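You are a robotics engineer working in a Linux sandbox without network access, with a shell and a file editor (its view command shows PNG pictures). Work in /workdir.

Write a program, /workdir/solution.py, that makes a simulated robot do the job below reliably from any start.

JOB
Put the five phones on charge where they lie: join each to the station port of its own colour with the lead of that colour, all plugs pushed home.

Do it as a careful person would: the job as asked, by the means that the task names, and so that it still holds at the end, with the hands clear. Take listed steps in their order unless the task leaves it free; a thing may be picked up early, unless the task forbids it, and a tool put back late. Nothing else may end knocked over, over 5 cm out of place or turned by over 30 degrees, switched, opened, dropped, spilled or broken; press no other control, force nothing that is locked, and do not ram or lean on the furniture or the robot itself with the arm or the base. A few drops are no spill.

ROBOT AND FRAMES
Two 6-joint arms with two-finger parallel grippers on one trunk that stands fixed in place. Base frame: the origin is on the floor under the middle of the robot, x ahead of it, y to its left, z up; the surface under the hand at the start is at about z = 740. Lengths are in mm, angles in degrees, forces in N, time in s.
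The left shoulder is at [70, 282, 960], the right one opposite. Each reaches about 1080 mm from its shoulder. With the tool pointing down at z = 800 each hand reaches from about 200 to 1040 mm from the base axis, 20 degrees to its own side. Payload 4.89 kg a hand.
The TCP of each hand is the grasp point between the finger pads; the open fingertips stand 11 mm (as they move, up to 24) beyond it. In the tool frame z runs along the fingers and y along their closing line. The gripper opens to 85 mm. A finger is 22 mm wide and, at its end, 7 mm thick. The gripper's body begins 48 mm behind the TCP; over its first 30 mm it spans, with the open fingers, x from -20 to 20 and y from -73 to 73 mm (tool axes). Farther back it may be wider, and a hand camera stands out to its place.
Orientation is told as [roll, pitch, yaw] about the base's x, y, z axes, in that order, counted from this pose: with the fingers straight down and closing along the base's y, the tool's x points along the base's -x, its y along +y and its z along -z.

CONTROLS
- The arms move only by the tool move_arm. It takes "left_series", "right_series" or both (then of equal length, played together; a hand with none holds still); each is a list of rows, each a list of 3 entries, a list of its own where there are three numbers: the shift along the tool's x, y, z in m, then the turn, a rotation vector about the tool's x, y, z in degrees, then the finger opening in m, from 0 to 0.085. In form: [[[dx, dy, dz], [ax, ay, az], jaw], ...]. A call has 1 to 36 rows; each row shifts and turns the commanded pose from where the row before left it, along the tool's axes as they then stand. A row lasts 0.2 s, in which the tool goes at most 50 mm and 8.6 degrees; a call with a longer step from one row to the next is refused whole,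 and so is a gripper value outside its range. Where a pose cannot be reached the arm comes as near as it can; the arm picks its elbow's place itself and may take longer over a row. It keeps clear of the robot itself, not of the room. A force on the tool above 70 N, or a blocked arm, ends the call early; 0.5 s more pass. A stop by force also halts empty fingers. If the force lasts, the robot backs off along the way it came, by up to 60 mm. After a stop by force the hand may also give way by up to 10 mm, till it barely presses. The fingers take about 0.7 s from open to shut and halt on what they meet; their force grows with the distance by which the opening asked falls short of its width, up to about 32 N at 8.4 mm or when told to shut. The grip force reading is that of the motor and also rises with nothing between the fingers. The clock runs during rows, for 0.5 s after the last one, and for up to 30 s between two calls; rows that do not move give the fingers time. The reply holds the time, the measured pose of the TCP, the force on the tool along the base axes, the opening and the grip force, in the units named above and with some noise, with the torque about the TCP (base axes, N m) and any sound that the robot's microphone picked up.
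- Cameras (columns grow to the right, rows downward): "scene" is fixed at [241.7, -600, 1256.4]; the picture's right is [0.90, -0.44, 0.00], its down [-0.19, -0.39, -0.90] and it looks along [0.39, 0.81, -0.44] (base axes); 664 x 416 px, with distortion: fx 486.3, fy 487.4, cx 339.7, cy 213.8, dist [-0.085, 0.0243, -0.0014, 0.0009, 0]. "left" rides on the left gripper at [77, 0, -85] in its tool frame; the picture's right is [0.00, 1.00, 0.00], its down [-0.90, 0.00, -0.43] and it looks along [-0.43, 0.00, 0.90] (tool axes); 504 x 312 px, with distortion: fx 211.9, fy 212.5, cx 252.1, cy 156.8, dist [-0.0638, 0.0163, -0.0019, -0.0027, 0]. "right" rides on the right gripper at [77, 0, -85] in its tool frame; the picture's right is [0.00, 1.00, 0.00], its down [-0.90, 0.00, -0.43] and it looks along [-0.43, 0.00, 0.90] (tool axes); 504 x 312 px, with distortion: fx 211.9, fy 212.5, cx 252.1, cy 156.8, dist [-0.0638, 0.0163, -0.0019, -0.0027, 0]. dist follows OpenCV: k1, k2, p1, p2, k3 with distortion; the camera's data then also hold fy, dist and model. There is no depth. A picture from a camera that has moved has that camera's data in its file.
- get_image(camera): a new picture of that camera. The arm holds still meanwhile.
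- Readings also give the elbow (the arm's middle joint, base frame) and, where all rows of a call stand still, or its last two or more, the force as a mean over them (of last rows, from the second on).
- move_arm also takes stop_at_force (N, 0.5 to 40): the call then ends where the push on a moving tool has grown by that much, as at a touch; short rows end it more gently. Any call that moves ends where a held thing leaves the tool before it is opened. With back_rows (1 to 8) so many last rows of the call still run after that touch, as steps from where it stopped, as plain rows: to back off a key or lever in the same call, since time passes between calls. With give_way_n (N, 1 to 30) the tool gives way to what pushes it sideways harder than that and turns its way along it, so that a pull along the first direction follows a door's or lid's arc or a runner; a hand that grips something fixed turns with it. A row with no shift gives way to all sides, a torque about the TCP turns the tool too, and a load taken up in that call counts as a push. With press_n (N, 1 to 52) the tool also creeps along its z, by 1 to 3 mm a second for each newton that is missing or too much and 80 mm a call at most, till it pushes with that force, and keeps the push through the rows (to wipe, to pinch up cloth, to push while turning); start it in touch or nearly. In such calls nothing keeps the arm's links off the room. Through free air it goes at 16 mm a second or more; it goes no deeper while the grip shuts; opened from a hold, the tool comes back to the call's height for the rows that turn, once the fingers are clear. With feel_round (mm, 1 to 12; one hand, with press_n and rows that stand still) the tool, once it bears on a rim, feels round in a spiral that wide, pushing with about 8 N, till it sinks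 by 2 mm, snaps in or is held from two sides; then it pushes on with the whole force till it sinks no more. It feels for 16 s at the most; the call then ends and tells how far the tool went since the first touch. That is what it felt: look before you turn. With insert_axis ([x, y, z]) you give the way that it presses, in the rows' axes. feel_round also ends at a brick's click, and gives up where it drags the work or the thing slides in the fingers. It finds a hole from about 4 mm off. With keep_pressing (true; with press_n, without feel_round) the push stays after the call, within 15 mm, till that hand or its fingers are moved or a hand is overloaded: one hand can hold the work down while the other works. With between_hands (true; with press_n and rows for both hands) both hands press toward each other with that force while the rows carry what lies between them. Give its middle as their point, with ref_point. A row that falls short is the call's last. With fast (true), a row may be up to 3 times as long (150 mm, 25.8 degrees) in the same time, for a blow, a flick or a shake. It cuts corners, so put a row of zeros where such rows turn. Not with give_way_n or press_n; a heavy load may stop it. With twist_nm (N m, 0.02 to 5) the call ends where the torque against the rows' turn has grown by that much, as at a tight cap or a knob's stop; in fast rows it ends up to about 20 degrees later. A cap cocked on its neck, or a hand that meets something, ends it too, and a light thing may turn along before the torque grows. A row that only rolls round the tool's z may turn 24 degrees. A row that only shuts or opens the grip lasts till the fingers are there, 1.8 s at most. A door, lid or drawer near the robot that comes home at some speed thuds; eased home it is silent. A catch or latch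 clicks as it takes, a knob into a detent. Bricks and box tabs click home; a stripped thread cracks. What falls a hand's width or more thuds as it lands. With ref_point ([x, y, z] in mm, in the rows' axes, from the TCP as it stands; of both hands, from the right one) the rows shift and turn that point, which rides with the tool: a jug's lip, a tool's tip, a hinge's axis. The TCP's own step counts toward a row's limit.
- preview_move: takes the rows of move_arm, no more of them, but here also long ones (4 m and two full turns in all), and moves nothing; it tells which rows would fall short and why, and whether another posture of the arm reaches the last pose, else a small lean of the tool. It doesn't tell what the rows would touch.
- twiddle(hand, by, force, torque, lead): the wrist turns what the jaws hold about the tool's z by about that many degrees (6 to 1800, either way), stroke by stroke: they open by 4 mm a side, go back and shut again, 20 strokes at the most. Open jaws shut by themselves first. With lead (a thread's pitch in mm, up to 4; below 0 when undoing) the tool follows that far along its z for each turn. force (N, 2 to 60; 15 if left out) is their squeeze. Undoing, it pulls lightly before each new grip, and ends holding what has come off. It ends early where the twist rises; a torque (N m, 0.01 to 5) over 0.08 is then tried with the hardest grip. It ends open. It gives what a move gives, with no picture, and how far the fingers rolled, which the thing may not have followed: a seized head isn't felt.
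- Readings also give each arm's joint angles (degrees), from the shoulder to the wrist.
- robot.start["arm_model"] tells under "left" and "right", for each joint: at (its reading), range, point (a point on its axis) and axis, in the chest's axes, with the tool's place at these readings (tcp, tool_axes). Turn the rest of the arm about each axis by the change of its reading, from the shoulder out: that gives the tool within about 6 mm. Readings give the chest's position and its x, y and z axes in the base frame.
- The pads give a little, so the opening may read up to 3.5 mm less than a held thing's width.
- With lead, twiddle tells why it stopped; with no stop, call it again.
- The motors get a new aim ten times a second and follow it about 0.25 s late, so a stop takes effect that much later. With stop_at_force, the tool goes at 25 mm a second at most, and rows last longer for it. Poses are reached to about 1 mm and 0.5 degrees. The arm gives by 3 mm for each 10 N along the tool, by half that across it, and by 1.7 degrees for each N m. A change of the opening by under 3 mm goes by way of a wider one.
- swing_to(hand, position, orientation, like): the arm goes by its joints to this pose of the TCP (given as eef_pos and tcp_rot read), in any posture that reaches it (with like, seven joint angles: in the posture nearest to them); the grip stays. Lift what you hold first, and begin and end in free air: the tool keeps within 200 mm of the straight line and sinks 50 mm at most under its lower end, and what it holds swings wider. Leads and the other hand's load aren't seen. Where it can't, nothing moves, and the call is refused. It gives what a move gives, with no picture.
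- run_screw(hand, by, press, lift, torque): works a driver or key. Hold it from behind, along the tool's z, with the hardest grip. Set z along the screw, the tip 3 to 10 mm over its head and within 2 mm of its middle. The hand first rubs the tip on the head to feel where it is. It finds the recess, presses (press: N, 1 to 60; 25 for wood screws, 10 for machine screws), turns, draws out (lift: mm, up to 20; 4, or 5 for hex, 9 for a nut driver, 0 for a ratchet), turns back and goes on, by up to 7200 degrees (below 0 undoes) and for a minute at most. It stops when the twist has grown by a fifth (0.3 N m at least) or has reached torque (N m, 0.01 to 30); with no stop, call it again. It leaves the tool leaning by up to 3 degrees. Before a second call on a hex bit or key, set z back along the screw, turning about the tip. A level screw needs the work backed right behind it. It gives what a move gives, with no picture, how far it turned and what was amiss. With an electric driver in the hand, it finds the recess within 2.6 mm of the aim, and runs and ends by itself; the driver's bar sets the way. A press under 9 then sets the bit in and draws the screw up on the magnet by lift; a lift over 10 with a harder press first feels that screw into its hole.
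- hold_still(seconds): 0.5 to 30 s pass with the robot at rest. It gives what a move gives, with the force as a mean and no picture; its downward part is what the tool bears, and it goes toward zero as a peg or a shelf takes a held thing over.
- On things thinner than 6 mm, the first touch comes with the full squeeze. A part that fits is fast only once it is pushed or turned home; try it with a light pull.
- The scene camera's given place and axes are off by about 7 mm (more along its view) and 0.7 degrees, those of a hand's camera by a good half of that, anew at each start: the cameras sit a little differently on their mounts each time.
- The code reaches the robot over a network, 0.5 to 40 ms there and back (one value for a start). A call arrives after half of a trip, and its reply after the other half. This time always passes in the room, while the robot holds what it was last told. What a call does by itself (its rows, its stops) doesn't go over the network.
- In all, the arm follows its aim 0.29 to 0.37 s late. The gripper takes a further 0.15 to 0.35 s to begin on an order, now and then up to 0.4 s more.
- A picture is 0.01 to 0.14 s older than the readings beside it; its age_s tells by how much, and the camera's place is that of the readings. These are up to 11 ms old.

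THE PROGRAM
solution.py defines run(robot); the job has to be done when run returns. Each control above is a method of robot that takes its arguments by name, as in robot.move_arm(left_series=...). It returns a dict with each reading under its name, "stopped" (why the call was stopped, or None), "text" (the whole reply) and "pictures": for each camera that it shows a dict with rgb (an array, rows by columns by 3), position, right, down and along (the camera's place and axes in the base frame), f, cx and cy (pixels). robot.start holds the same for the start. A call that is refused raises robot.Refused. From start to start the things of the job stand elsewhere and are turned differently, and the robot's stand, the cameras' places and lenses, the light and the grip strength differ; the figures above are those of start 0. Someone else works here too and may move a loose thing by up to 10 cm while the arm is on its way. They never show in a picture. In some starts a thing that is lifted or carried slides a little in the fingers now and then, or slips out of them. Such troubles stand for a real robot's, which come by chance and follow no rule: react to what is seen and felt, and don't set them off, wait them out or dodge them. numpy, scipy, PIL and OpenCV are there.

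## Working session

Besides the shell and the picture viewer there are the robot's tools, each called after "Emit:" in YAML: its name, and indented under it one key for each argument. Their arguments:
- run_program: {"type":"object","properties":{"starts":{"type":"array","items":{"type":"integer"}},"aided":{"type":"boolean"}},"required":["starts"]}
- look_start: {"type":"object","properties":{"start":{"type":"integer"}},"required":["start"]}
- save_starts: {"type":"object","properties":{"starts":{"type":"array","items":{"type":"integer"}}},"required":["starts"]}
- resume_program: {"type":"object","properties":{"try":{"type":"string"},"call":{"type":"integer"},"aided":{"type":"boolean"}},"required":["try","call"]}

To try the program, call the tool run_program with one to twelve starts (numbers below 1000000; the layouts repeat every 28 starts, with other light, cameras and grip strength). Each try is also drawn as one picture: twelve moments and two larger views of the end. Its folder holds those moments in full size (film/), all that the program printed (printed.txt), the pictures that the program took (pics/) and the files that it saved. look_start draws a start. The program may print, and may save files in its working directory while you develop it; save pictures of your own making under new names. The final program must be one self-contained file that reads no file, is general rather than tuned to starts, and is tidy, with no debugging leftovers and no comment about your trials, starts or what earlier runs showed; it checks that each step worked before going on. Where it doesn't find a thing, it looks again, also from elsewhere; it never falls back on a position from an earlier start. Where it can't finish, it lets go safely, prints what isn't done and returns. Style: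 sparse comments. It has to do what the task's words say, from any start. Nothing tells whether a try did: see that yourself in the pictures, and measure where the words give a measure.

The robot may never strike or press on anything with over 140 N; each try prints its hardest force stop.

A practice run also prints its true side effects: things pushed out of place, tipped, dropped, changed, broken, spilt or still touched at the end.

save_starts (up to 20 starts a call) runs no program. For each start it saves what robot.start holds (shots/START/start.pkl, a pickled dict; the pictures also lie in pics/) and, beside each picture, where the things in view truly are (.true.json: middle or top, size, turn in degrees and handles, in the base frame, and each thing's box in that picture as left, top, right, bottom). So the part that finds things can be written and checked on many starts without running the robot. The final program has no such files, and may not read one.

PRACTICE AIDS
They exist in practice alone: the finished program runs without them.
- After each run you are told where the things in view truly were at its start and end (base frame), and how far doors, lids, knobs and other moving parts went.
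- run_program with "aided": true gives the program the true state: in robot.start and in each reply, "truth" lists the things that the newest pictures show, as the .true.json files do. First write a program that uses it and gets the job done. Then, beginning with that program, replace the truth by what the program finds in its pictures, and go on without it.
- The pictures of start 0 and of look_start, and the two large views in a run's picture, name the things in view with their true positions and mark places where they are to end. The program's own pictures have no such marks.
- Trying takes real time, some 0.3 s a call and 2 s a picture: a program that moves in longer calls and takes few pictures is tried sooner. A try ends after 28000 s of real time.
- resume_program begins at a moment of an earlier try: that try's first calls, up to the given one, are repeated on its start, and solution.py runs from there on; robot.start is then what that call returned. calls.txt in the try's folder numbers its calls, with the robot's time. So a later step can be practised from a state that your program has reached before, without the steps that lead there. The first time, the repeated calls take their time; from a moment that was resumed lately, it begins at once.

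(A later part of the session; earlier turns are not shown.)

View /workdir/runs/020_start40/film.png

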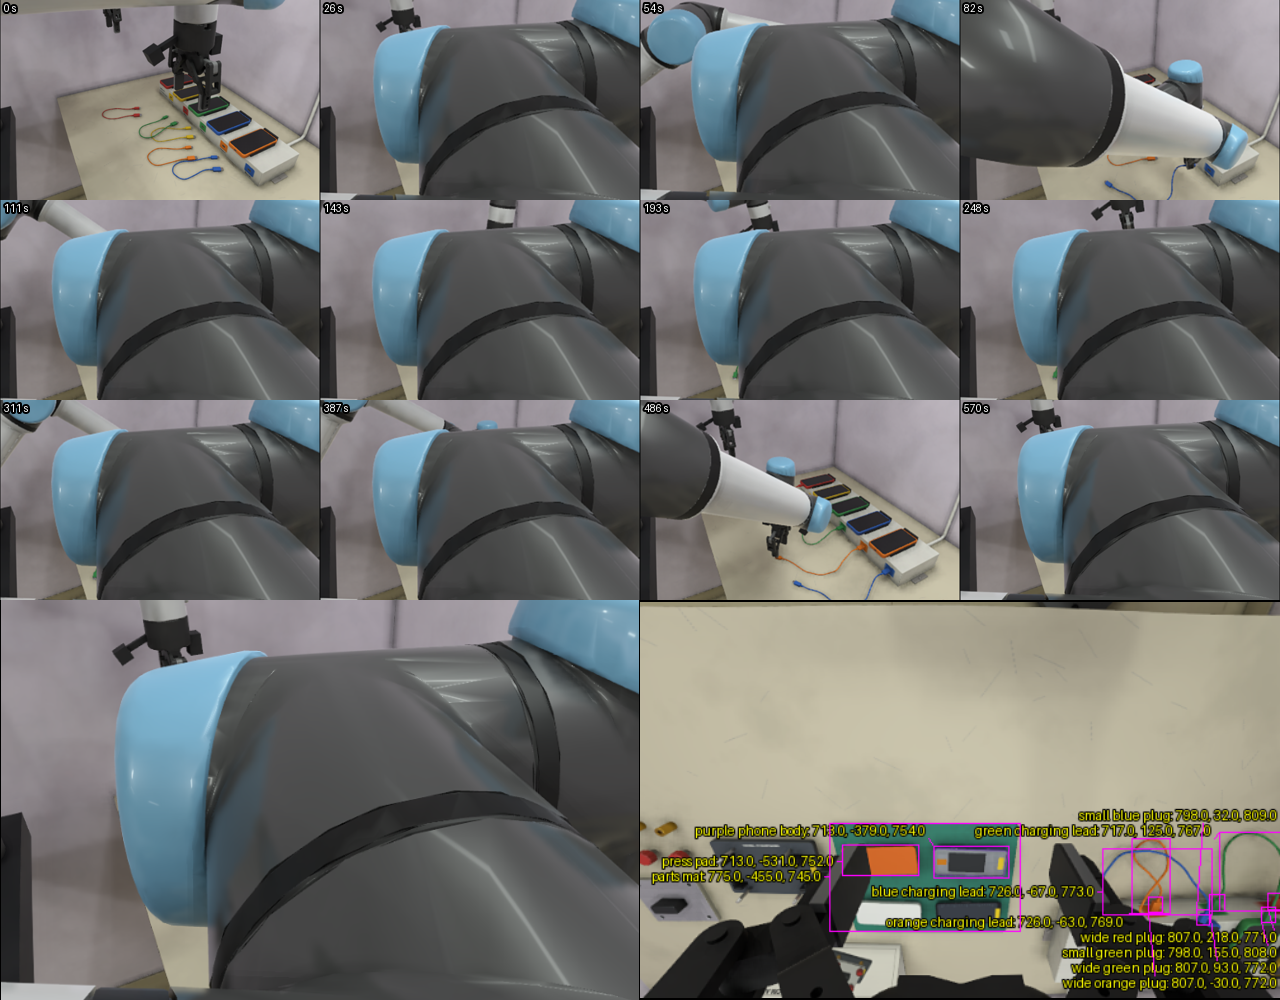

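```bash
cd /workdir && rm -rf src_020 && cp -r src src_020 && python3 final.py /tmp/final_check.py && sed -n 80,480p /tmp/final_check.py | awk '/^CAMERA_PLACE/{exit} {print}'
```

```text
unused ['run', '__init__', '_']
undefined []
1393 lines; long: []
        u = x * k + 2 * p1 * x * y + p2 * (r + 2 * x * x)
        v = y * k + p1 * (r + 2 * y * y) + 2 * p2 * x * y
        return np.stack([u * p["f"] + p["cx"], v * p.get("fy", p["f"]) + p["cy"]], -1)

    def ray(self, pixel):
        p = self.picture
        matrix = np.array([[p["f"], 0, p["cx"]], [0, p.get("fy", p["f"]), p["cy"]], [0, 0, 1.0]])
        flat = cv2.undistortPoints(np.array([[pixel]], float), matrix, np.array(p.get("dist", np.zeros(5)), float))
        way = self.axes @ np.append(flat[0, 0], 1.0)
        return way / norm(way)

    def at_height(self, pixel, z):
        way = self.ray(pixel)
        return self.origin + way * (z - self.origin[2]) / way[2]

    def shows(self, points, margin=4):
        uv = self.project(points)
        height, width = self.rgb.shape[:2]
        return ((uv >= margin) & (uv <= np.array([width, height]) - 1 - margin)).all(-1)

    def sample(self, image, points, border=0.0):
        uv = self.project(points).astype(np.float32)
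        return cv2.remap(image, uv[..., 0], uv[..., 1], cv2.INTER_LINEAR, borderValue=border)

    def balanced(self):
        if self.hsv is None:
            self.hsv = cv2.cvtColor((self.rgb / self.camera.white).astype(np.float32), cv2.COLOR_RGB2HSV)
        return self.hsv

    def mask(self, colour):
        if colour not in self.masks:
            hue, saturation, value = cv2.split(self.balanced())
            middle, spread, full = HUES[colour]
            gate = np.clip((spread + 2 - np.abs(wrap(hue - middle))) / 4, 0, 1)
            strength = saturation / full * value / np.maximum(value, 55.0)
            self.masks[colour] = (gate * np.clip((strength - 0.187) / 0.48, 0, 1)).astype(np.float32)
        return self.masks[colour]

    def chroma(self, colour):
        """How much of the colour each pixel holds; unlike the mask, it blends evenly across edges."""
        tint = cv2.cvtColor(np.float32([[[HUES[colour][0] % 360, 1, 1]]]), cv2.COLOR_HSV2RGB)[0, 0]
        return (self.rgb @ ((tint - tint.mean()) / self.camera.white)).astype(np.float32)

    def footprint(self, point, way):
        """Millimetres along way that one pixel covers at point."""
        return 1.0 / max(norm(self.project(point + way) - self.project(point)), 1e-3)


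def plane_grid(middle, across, up, half, step):
    a, b = (np.arange(-round(h / step), round(h / step) + 1) * step for h in half)
    return middle + a[None, :, None] * across + b[:, None, None] * up


def box_image(size, half, step, radius=0.0):
    a, b = (np.abs(np.arange(-round(h / step), round(h / step) + 1) * step) for h in half)
    da, db = a[None] - size[0] / 2 + radius, b[:, None] - size[1] / 2 + radius
    distance = np.hypot(np.maximum(da, 0), np.maximum(db, 0)) + np.minimum(np.maximum(da, db), 0) - radius
    return np.clip(0.5 - distance / step, 0, 1).astype(np.float32)


def measure_white(view):
    """The table's colour, scaled to unit brightness; it stands for white in all colour tests."""
    points = plane_grid(np.array([560.0, view.origin[1] / 2, TABLE_Z]), np.eye(3)[0], np.eye(3)[1], (110, 200), 5)
    colour = np.median(view.sample(view.rgb, points)[view.shows(points)], axis=0)
    return colour / colour.mean()


def find_plates(views):
    """Rough places of the colour plates: the upright plane on which most of them look right."""
    step, half = 2.0, (PLATE_SIZE[0] / 2 + 8, PLATE_SIZE[1] / 2 + 6)
    inside = box_image(PLATE_SIZE, half, step)
    template = inside / inside.sum() - (1 - inside) / (1 - inside).sum()
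    best_total, best = 0.0, {}
    for x in np.arange(560.0, 1040.0, 4.0):
        grid = plane_grid(np.array([x, 100.0, TABLE_Z + SLOT_RISE["wide"]]), np.eye(3)[1], UP, (600, half[1]), step)
        found = {}
        for view in views:
            uv = view.project(grid).astype(np.float32)
            for colour in HUES:
                strip = cv2.remap(view.mask(colour), uv[..., 0], uv[..., 1], cv2.INTER_LINEAR)
                scores = cv2.matchTemplate(strip, template, cv2.TM_CCORR)[0]
                k = int(scores.argmax())
                if scores[k] > found.get(colour, (0.45,))[0]:
                    found[colour] = (scores[k], grid[template.shape[0] // 2, k + template.shape[1] // 2])
        total = sum(score for score, _ in found.values())
        if total > best_total:
            best_total, best = total, {colour: place for colour, (_, place) in found.items()}
    return best


def find_slot(view, colour, kind, guess, across, search):
    """The pixel of a slot's middle, sought within search (sideways, upright) of guess, or None."""
    step = 0.25
    if kind == "wide":
        half = (PLATE_SIZE[0] / 2 + 3, PLATE_SIZE[1] / 2 + 3)
        template = box_image(PLATE_SIZE, half, step, 4.0) - box_image(SLOT_SIZE[kind], half, step)
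    else:
        half = (SLOT_SIZE[kind][0] / 2 + 7, SLOT_SIZE[kind][1] / 2 + 2.5)
        template = 1 - box_image(SLOT_SIZE[kind], half, step)
    blur = np.array([view.footprint(guess, UP), view.footprint(guess, across)])
    if blur.max() > (3.0 if kind == "wide" else 1.9):
        return None
    template = ndimage.gaussian_filter(template, 0.7 * blur / step, mode="nearest")
    grid = plane_grid(guess, across, UP, np.add(half, search), step)
    scores = cv2.matchTemplate(view.sample(view.chroma(colour), grid), template, cv2.TM_CCOEFF_NORMED)
    row, column = np.unravel_index(np.argmax(scores), scores.shape)
    if not (0 < row < scores.shape[0] - 1 and 0 < column < scores.shape[1] - 1):
        return None
    if scores[row, column] < (0.85 if kind == "wide" else 0.8):
        return None
    point = grid[row + template.shape[0] // 2, column + template.shape[1] // 2].copy()
    for way, (a, b, c) in ((UP, scores[row - 1:row + 2, column]), (across, scores[row, column - 1:column + 2])):
        point += way * step * 0.5 * (a - c) / min(a - 2 * b + c, -1e-9)
    if not view.shows(np.array([point - across * half[0], point + across * half[0]]), 2).all():
        return None
    return view.project(point)


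def adjust(camera, sightings, guesses):
    """Solves for the camera's mount error and the slots' places from (view, key, pixel) sightings."""
    keys = sorted({key for _, key, _ in sightings})
    views = {view: [(keys.index(k), pixel) for v, k, pixel in sightings if v is view] for view, _, _ in sightings}
    start = np.array([guesses[key] for key in keys])
    heights = np.array([TABLE_Z + SLOT_RISE[kind] for _, kind in keys])

    def errors(values):
        points = values[6:].reshape(-1, 3)
        parts = [values[:6] / np.array([4, 4, 4, 0.5, 0.5, 0.5]), (points - start).ravel() / 40,
                 (points[:, 2] - heights) / 0.25]
        for view, seen in views.items():
            view.remount(values[:6])
            parts.append((view.project(points[[k for k, _ in seen]]) - [pixel for _, pixel in seen]).ravel() / 0.15)
        return np.concatenate(parts)

    fit = least_squares(errors, np.append(camera.mount, start), loss="soft_l1", f_scale=2.0)
    camera.mount = fit.x[:6]
    misfit = errors(fit.x)[-2 * len(sightings):] * 0.15
    return dict(zip(keys, fit.x[6:].reshape(-1, 3))), float(np.sqrt(np.mean(misfit ** 2)))


class Shape:
    """A plug about the middle of its body: x to the nose, y across, z through its thickness."""

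    def __init__(self, length, width, thickness, nose, nose_width, nose_thickness):
        self.length, self.width, self.thickness, self.nose = length, width, thickness, nose
        self.tip = length / 2 + nose
        signs = np.array([[a, b, c] for a in (-1, 1) for b in (-1, 1) for c in (-1, 1)], float)
        core = signs * (np.array([length, width, thickness]) / 2 - 1.3)
        bulges = np.vstack([np.eye(3), (1 - np.eye(3)) * 0.707]) * 1.3
        self.body = (core[:, None] + signs[:, None] * bulges).reshape(-1, 3)
        self.metal = signs * [nose / 2, nose_width / 2, nose_thickness / 2] + [self.tip - nose / 2, 0, 0]
        ring = np.array([[0, np.cos(a), np.sin(a)] for a in np.arange(10) * np.pi / 5])
        self.collar = np.vstack([ring * 2.5 - [length / 2, 0, 0], ring * 2.4 - [length / 2 + 10, 0, 0]])
        self.tail = np.vstack([ring * 3.5 - [length / 2 + 10, 0, 0], ring * 9 - [length / 2 + 22, 0, 0]])
        self.front = np.array([[x, y, thickness / 2] for x in (8 - length / 2, 45) for y in (-25, 25)])


SHAPES = {"wide": Shape(25.0, 15.6, 8.3, 9.5, 12.0, 4.5), "small": Shape(21.0, 12.0, 8.3, 7.0, 8.4, 2.6)}
CABLE = Shape(26.0, 4.0, 4.0, 0.0, 0.0, 0.0)
OTHER_END = {"wide": "small", "small": "wide", "cable": "wide"}
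COLOUR_BLEED = 0.4


class Plug:
    """The pose of a wide or small plug, or of a piece of cable that is handled like one."""

    def __init__(self, colour, kind, middle, axes):
        self.colour, self.kind, self.shape = colour, kind, SHAPES.get(kind, CABLE)
        self.middle, self.axes = np.array(middle, float), axes
        self.misfit = self.swelling = 0.0

    @property
    def mismatch(self):
        """The misfit of its outline, and more if that had to swell or shrink (in pixels) to fit."""
        return self.misfit + 0.02 * (self.swelling - 0.2) ** 2

    @property
    def heading(self):
        return float(np.degrees(np.arctan2(self.axes[1, 0], self.axes[0, 0])))

    @property
    def pitch(self):
        return float(np.degrees(np.arcsin(np.clip(self.axes[2, 0], -1, 1))))

    @property
    def roll(self):
        return float(wrap(2 * np.degrees(np.arctan2(self.axes[2, 1], self.axes[2, 2]))) / 2)

    @property
    def over_table(self):
        return float(self.points(np.vstack([self.shape.body, self.shape.metal]))[:, 2].min() - TABLE_Z)

    def points(self, local):
        return self.middle + np.asarray(local, float) @ self.axes.T

    def shifted(self, change):
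        """The plug moved along and turned about its own axes."""
        axes = self.axes @ Rotation.from_rotvec(np.radians(change[3:6])).as_matrix()
        return Plug(self.colour, self.kind, self.points(change[:3]), axes)


def outline_distance(corners, pixels):
    """Signed distance of pixels from the convex outline of the projected corners."""
    hull = corners[cv2.convexHull(corners.astype(np.float32), returnPoints=False)[:, 0]]
    edges = np.roll(hull, -1, 0) - hull
    normals = edges[:, ::-1] * [1, -1] / np.maximum(np.linalg.norm(edges, axis=1, keepdims=True), 1e-9)
    return (pixels @ normals.T - (hull * normals).sum(1)).max(1)


def silhouette(view, plug, pixels):
    shape = plug.shape
    distance = np.minimum(*(outline_distance(view.project(plug.points(part)), pixels)
                            for part in (shape.body, shape.collar)))
    if (view.origin - plug.middle) @ plug.axes[:, 0] > shape.length / 2:
        distance = np.maximum(distance, -outline_distance(view.project(plug.points(shape.metal)), pixels))
    return distance


def evidence(view, plug, reach, rear_only=False):
    """The pixels round a plug that tell of its outline, with their mask values and weights."""
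    shape = plug.shape
    uv = view.project(plug.points(np.vstack([shape.body, shape.collar])))
    pad = reach * view.picture["f"] / norm(plug.middle - view.origin) + 1.5
    low = np.maximum(uv.min(0) - pad, 0).astype(int)
    high = np.minimum(uv.max(0) + pad + 1, view.rgb.shape[1::-1]).astype(int)
    if (high - low < 4).any():
        return None
    stride = 1 + int((high - low).max() // 70)
    rows, columns = (a.ravel() for a in np.mgrid[low[1]:high[1]:stride, low[0]:high[0]:stride])
    pixels = np.stack([columns, rows], -1).astype(float)
    distance = silhouette(view, plug, pixels)
    keep = (distance < pad) & ((outline_distance(view.project(plug.points(shape.tail)), pixels) > 0) | (distance < 0))
    if rear_only:
        keep &= outline_distance(view.project(plug.points(shape.front)), pixels) > 0
    rows, columns = rows[keep], columns[keep]
    others = sum(view.mask(colour)[rows, columns] for colour in HUES if colour != plug.colour)
    return pixels[keep], view.mask(plug.colour)[rows, columns], np.clip(1 - 1.5 * others, 0.25, 1)


def fit_plug(views, guess, freedom, softness=(1.2, 0.5), rear_only=False):
    """Fits the plug's outline to the views. freedom: how far each of its six coordinates may stray."""
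    freedom = np.array(freedom, float)
    free = np.flatnonzero(freedom)
    values, plug = np.zeros(len(free) + 1), guess

    def posed(values):
        change = np.zeros(6)
        change[free] = values[:-1]
        return guess.shifted(change)

    for soft in softness:
        data = [(view, found) for view in views for found in [evidence(view, plug, 3 * soft + 1, rear_only)] if found]
        if not data:
            return None

        def errors(values):
            trial = posed(values)
            parts = [values / np.append(freedom[free], 0.15) * 0.5]
            for view, (pixels, seen, weights) in data:
                distance = silhouette(view, trial, pixels) - COLOUR_BLEED - values[-1]
                parts.append((0.5 - 0.5 * np.tanh(distance / (2 * soft * 0.7)) - seen) * weights)
            return np.concatenate(parts)

        def slopes(values):
            here = errors(values)
            return np.stack([(errors(values + step) - here) / 0.02 for step in np.eye(len(values)) * 0.02], 1)

        values = least_squares(errors, values, slopes, loss="soft_l1", f_scale=0.3, max_nfev=14, ftol=1e-4).x
        plug = posed(values)
    area = sum((silhouette(view, plug, found[0]) < 0).sum() for view, found in data)
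    plug.swelling = float(values[-1])
    plug.misfit = float((errors(values)[len(values):] ** 2).sum() / max(area, 1))
    return plug


def lying(colour, kind, place, heading):
    height = SHAPES.get(kind, CABLE).thickness / 2
    return Plug(colour, kind, [place[0], place[1], TABLE_Z + height], turn("z", heading))


def table_grid(middle, half, height, step=1.0):
    return plane_grid(np.array([middle[0], middle[1], TABLE_Z + height]), np.eye(3)[0], np.eye(3)[1], half, step)


FLAT = (10, 10, 0, 0, 0, 30)
LOOSE = (5, 5, 1.5, 5, 3, 15)


def find_plugs(view, colour, middle, half, station):
    """The plugs of this colour that lie on the table round middle, by kind."""
    grid = table_grid(middle, half, 5)
    mask = view.sample(view.mask(colour), grid) > 0.45
    mask[mask] = ~station.hides(view, grid[mask])
    depth = cv2.distanceTransform(mask.astype(np.uint8), cv2.DIST_L2, 5)
    labels, count = ndimage.label(depth >= 4.0)
    found, ring = {}, np.arange(0, 360, 20.0)
    for label in range(1, count + 1):
        core = labels == label
        if core.sum() < 12 or depth[core].max() > 16:
            continue
        place = np.average(grid[core], 0, depth[core] - 3.8)
        heading = ring[np.argmin([rough_score(view, lying(colour, "small", place, trial)) for trial in ring])]
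        guesses = [lying(colour, kind, place, heading + back) for kind in SHAPES for back in (0, 180)]
        fits = [fit_plug([view], guess, FLAT) for guess in guesses]
        fits = [plug for plug in fits if plug is not None and view.shows(plug.points(plug.shape.body), 1).all()]
        best = min(fits, key=lambda plug: plug.mismatch, default=None)
        if best is not None and best.mismatch < (found[best.kind].mismatch if best.kind in found else 0.18):
            found[best.kind] = best
    return found


def rough_score(view, plug):
    found = evidence(view, plug, 3.0)
    if found is None:
        return 9.0
    inside = silhouette(view, plug, found[0]) < 0
    return float(((inside - found[1]) ** 2 * found[2]).sum() / max(inside.sum(), 1))


def find_cable(view, colour, middle, half, station):
    """A piece of this lead's cable with room for the fingers beside it; it lies near a plug and points to it."""
    grid = table_grid(middle, half, 2)
    covered = station.hides(view, grid) | ~view.shows(grid)
    own = (view.sample(view.mask(colour), grid) > 0.45) & ~covered
    foreign = (sum(view.sample(view.mask(other), grid) for other in HUES if other != colour) > 0.45) | covered
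    plugs = ndimage.distance_transform_edt(own) > 5
    to_plug, nearest = ndimage.distance_transform_edt(~plugs, return_indices=True)
    remoteness = 0.3 * (to_plug if plugs.any() else 150) + np.maximum(0, station.local(grid)[..., 0] + 75)

    def count(mask, window):
        return cv2.filter2D(mask.astype(np.float32), -1, window.astype(np.float32))

    best_cost, found = 60.0, {}
    for heading in np.arange(0, 180, 10.0):
        way = turn("z", heading)
        along, side, _ = np.moveaxis(np.abs(table_grid((0, 0), (28, 28), 0) @ way), -1, 0)
        fingers = (along < 14) & (side < 14)
        cost = remoteness + 5 * count(~own, (along < 11) & (side < 1))
        cost += count(foreign, fingers) + count(foreign, (along < 28) & (side < 6))
        cost += count(own, fingers & (side > 4.5)) + np.maximum(0, count(own, fingers) - 155)
        spot = np.unravel_index(cost.argmin(), cost.shape)
        if cost[spot] < best_cost:
            backward = (grid[nearest[0][spot], nearest[1][spot]] - grid[spot]) @ way[:, 0] < 0
            best_cost, found = cost[spot], {"cable": lying(colour, "cable", grid[spot], heading - 180 * backward)}
    return found


def find_crossings(view, pair, middle, station):
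    """For (upper, lower) of two leads, the harm in lifting the lower first: more the more of the upper it lifts."""
    step, joined = 0.8, np.ones((3, 3))
    grid = table_grid(middle, (100, 130), 4, step)
    free = ~station.hides(view, grid)
    leads = {colour: ndimage.binary_opening((view.sample(view.mask(colour), grid) > 0.3) & free, joined)
             for colour in pair}
    apart = sum(ndimage.distance_transform_edt(~lead) for lead in leads.values()) * step
    zones, count = ndimage.label(apart < 6.5, joined)
    harm = dict.fromkeys(permutations(pair), 0.0)
    for zone in (zones == k + 1 for k in range(count)):
        window = ndimage.distance_transform_edt(~zone) * step < 7
        for upper, lower in harm:
            pieces, _ = ndimage.label(leads[lower] & window, joined)
            if (np.bincount(pieces.ravel())[1:] > 25).sum() > 1:
                plugs = ndimage.distance_transform_edt(leads[upper]) * step > 5
                overhang = ndimage.distance_transform_edt(~plugs)[zone].min() * step if plugs.any() else 120
                harm[upper, lower] += 2 + min(overhang, 120) / 9
    return harm
```

```bash
cd /workdir && grep -v '#DBG' src/d_survey.py
```

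```text
class Station:
    """The ten slots by (colour, kind of plug), and the room that the station takes."""

    def __init__(self, slots):
        self.slots, self.seated = dict(slots), set()
        ports = np.array([place for (_, kind), place in slots.items() if kind == "wide"])
        self.middle = ports.mean(0)
        slope = np.polyfit(ports[:, 1], ports[:, 0], 1)[0] if len(ports) > 1 else 0.0
        self.heading = -float(np.degrees(np.arctan(slope)))
        self.axes = turn("z", self.heading)
        self.inward, self.across = self.axes[:, 0], self.axes[:, 1]

    def local(self, points):
        return (points - self.middle) @ self.axes

    def at(self, x, y, height=0.0):
        return self.middle + self.axes @ [x, y, TABLE_Z + height - self.middle[2]]

    def standing_out(self, key):
        """How far a phone lies out from the stop behind it."""
        return max(0.0, -PHONE_OVERHANG - self.local(self.slots[key])[0]) if key[1] == "small" else 0.0

    def among_loops(self, place):
        """Whether cables that arch down from the phones may pass over this place."""
        sideways = [abs((place - self.slots[key]) @ self.across) for key in self.seated if key[1] == "small"]
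        return self.local(place)[0] > -185 and min(sideways, default=np.inf) < 220

    def seated_plug(self, key):
        return Plug(*key, self.slots[key] - self.inward * SHAPES[key[1]].length / 2, self.axes)

    def boxes(self):
        sides = [self.local(place)[1] for place in self.slots.values()]
        top = SLOT_RISE["small"] - SLOT_RISE["wide"] - PHONE_THICKNESS / 2
        boxes = [([0, min(sides) - 45, -50], [200, max(sides) + 70, top])]
        for key, place in self.slots.items():
            x, y, z = self.local(place)
            if key[1] == "small":
                for back, half in ((0, PHONE_WIDTH / 2 - 5), (4, PHONE_WIDTH / 2)):
                    boxes.append(([x + back, y - half, top], [200, y + half, top + PHONE_THICKNESS]))
            if key in self.seated:
                shape = SHAPES[key[1]]
                boxes.append(([x - shape.length - 1, y - shape.width / 2, z - 4.5], [x, y + shape.width / 2, z + 4.5]))
                boxes.append(([x - shape.length - 14, y - 3, z - 3], [x, y + 3, z + 3]))
        return np.array(boxes, float)

    def clearance(self, points):
        boxes, local = self.boxes(), self.local(points).reshape(-1, 1, 3)
        outside = np.maximum(boxes[:, 0] - local, local - boxes[:, 1])
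        return float((np.linalg.norm(np.maximum(outside, 0), axis=-1) + np.minimum(outside.max(-1), 0)).min())

    def hides(self, view, points):
        """Which points the station, a phone or a seated plug covers in this view, or lie among the things beside it."""
        start, local = self.local(view.origin), self.local(points)
        ways = local - start
        ways = np.where(np.abs(ways) < 1e-6, 1e-6, ways).astype(np.float32)
        hidden = (local[..., 0] > -190) & (local[..., 1] < self.boxes()[0, 0, 1] - 85)
        for low, high in (self.boxes() + [[-2.5], [2.5]] - start).astype(np.float32):
            first, second = low / ways, high / ways
            enter, leave = np.minimum(first, second).max(-1), np.maximum(first, second).min(-1)
            hidden |= (enter < leave) & (enter < 1) & (leave > 0)
        return hidden


def sight_slots(views, guesses, across, search):
    sightings = []
    for view in views:
        view.remount(view.camera.mount)
        for key, guess in guesses.items():
            pixel = find_slot(view, *key, guess, across, search) if view.shows(guess) else None
            if pixel is not None:
                sightings.append((view, key, pixel))
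    return sightings


def find_phone(views, colour, middle, across):
    """The place of a phone's slot, sought along the row of phones through middle."""
    grid = plane_grid(middle, across, UP, (420, 20), 1.0)
    found = []
    for view in views:
        view.remount(view.camera.mount)
        band = view.sample(view.mask(colour), grid)
        scores = cv2.matchTemplate(band, np.full((11, 67), 1 / 737, np.float32), cv2.TM_CCORR)
        row, column = np.unravel_index(np.argmax(scores), scores.shape)
        if scores[row, column] > 0.6:
            pixel = find_slot(view, colour, "small", grid[row + 5, column + 33], across, (24, 7))
            if pixel is not None:
                found.append(view.at_height(pixel, middle[2]))
    return np.median(found, axis=0) if found else None


def tour(arm, plates, span):
    """Pictures of this span of the station from several sides."""
    x, z = np.mean(list(plates.values()), axis=0)[[0, 2]]
    stops = [(0, -25, 28, 0), (0.05, 0, 44, 0), (0.4, 0, 30, 30), (0.5, 0, 8, 0), (0.6, 0, 30, -30),
             (0.95, 0, 44, 0), (1, 25, 28, 0)]
    views = []
    for share, yaw, lean, roll in stops if arm.side == "right" else stops[::-1]:
        target = np.array([x, span[0] + share * (span[1] - span[0]), z + 28])
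        arm.move(*viewpoint(target, 205, yaw, lean, roll), rest=1)
        views.append(arm.look())
    return views


def survey(camera, views, plates):
    """Trues the camera on the slots in its views; gives each slot's place and how often it was seen."""
    across = np.eye(3)[1]
    guesses = {(colour, "wide"): place for colour, place in plates.items()}
    for search in ((30, 28), (6, 6)):
        sightings = sight_slots(views, guesses, across, search)
        if len(sightings) < 8:
            return {}
        found, _ = adjust(camera, sightings, guesses)
        guesses.update(found)
    ends = np.mean(list(found.values()), axis=0) + [-PHONE_OVERHANG, 0, SLOT_RISE["small"] - SLOT_RISE["wide"]]
    for colour in HUES:
        place = find_phone(views, colour, ends, across)
        if place is not None:
            guesses[colour, "small"] = place
    sightings = sight_slots(views, guesses, across, (4, 4))
    found, error = adjust(camera, sightings, guesses)
    counts = {key: sum(k == key for _, k, _ in sightings) for key in found}
    return {key: (place, counts[key]) for key, place in found.items() if counts[key] >= 2 and error < 0.5}
```

```bash
cd /workdir && python3 final.py && python3 -c "import solution; print('imports')" && (grep -nE "log\(|record|dump|DBG|open\(|pickle|traceback|truth|import os|import sys|start [0-9]|trial[s ]|earlier run" solution.py || echo "no leftovers"); grep -nE "^\s*#|  # " solution.py; grep -n "print(" solution.py; md5sum solution.py; cp solution.py final_021.py
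```

```text
unused ['run', '__init__', '_']
undefined []
1393 lines; long: []
imports
337:            trial = posed(values)
382:        heading = ring[np.argmin([rough_score(view, lying(colour, "small", place, trial)) for trial in ring])]
13:# Hue, its spread and the full saturation of each colour.
19:# The station, in mm: colour plates with their slots, and the phones on top.
450:# The wrist lies behind the TCP, beside the plane of the arm's links, at the end of one short link.
866:# A lead let down along this path (distance, height of the held plug) comes to lie stretched out.
868:# In the station's frame, from a lead's port: where it touches down, the way it is laid, the line it lies along.
906:    # Moving about
948:    # Finding things
1078:    # Handling plugs
1094:        # The pads square the plug up; its height, pitch and lengthwise place stay as they lay.
1229:    # The job
1273:        # Where the wide plug is hard to take, the lead is straightened out by its small plug or its cable.
1327:                # A plug that has snapped in counts as out only after a pop, or if it is seen lying elsewhere.
124:    def footprint(self, point, way):
180:    blur = np.array([view.footprint(guess, UP), view.footprint(guess, across)])
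1388:        print(f"Could not go on: {trouble}")
1392:    print("Not plugged in: " + ", ".join(missing) if missing else "All five phones are on charge.")
a5ada90ef80d7e6cc246b23239f29929  solution.py
```

```bash
cd /workdir && sed -i 's/trial = posed(values)/candidate = posed(values)/; s/silhouette(view, trial, pixels)/silhouette(view, candidate, pixels)/; s/place, trial)) for trial in ring/place, angle)) for angle in ring/' src/b_plug.py && python3 final.py && grep -c trial solution.py; python3 -c "import solution; print('imports')" && diff final_021.py solution.py; cp solution.py final_021.py; md5sum solution.py
```

```text
unused ['run', '__init__', '_']
undefined []
1393 lines; long: []
0
imports
337c337
<             trial = posed(values)
---
>             candidate = posed(values)
340c340
<                 distance = silhouette(view, trial, pixels) - COLOUR_BLEED - values[-1]
---
>                 distance = silhouette(view, candidate, pixels) - COLOUR_BLEED - values[-1]
382c382
<         heading = ring[np.argmin([rough_score(view, lying(colour, "small", place, trial)) for trial in ring])]
---
>         heading = ring[np.argmin([rough_score(view, lying(colour, "small", place, angle)) for angle in ring])]
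935e96d8bc6f83fa4afaf3103e380326  solution.py
```

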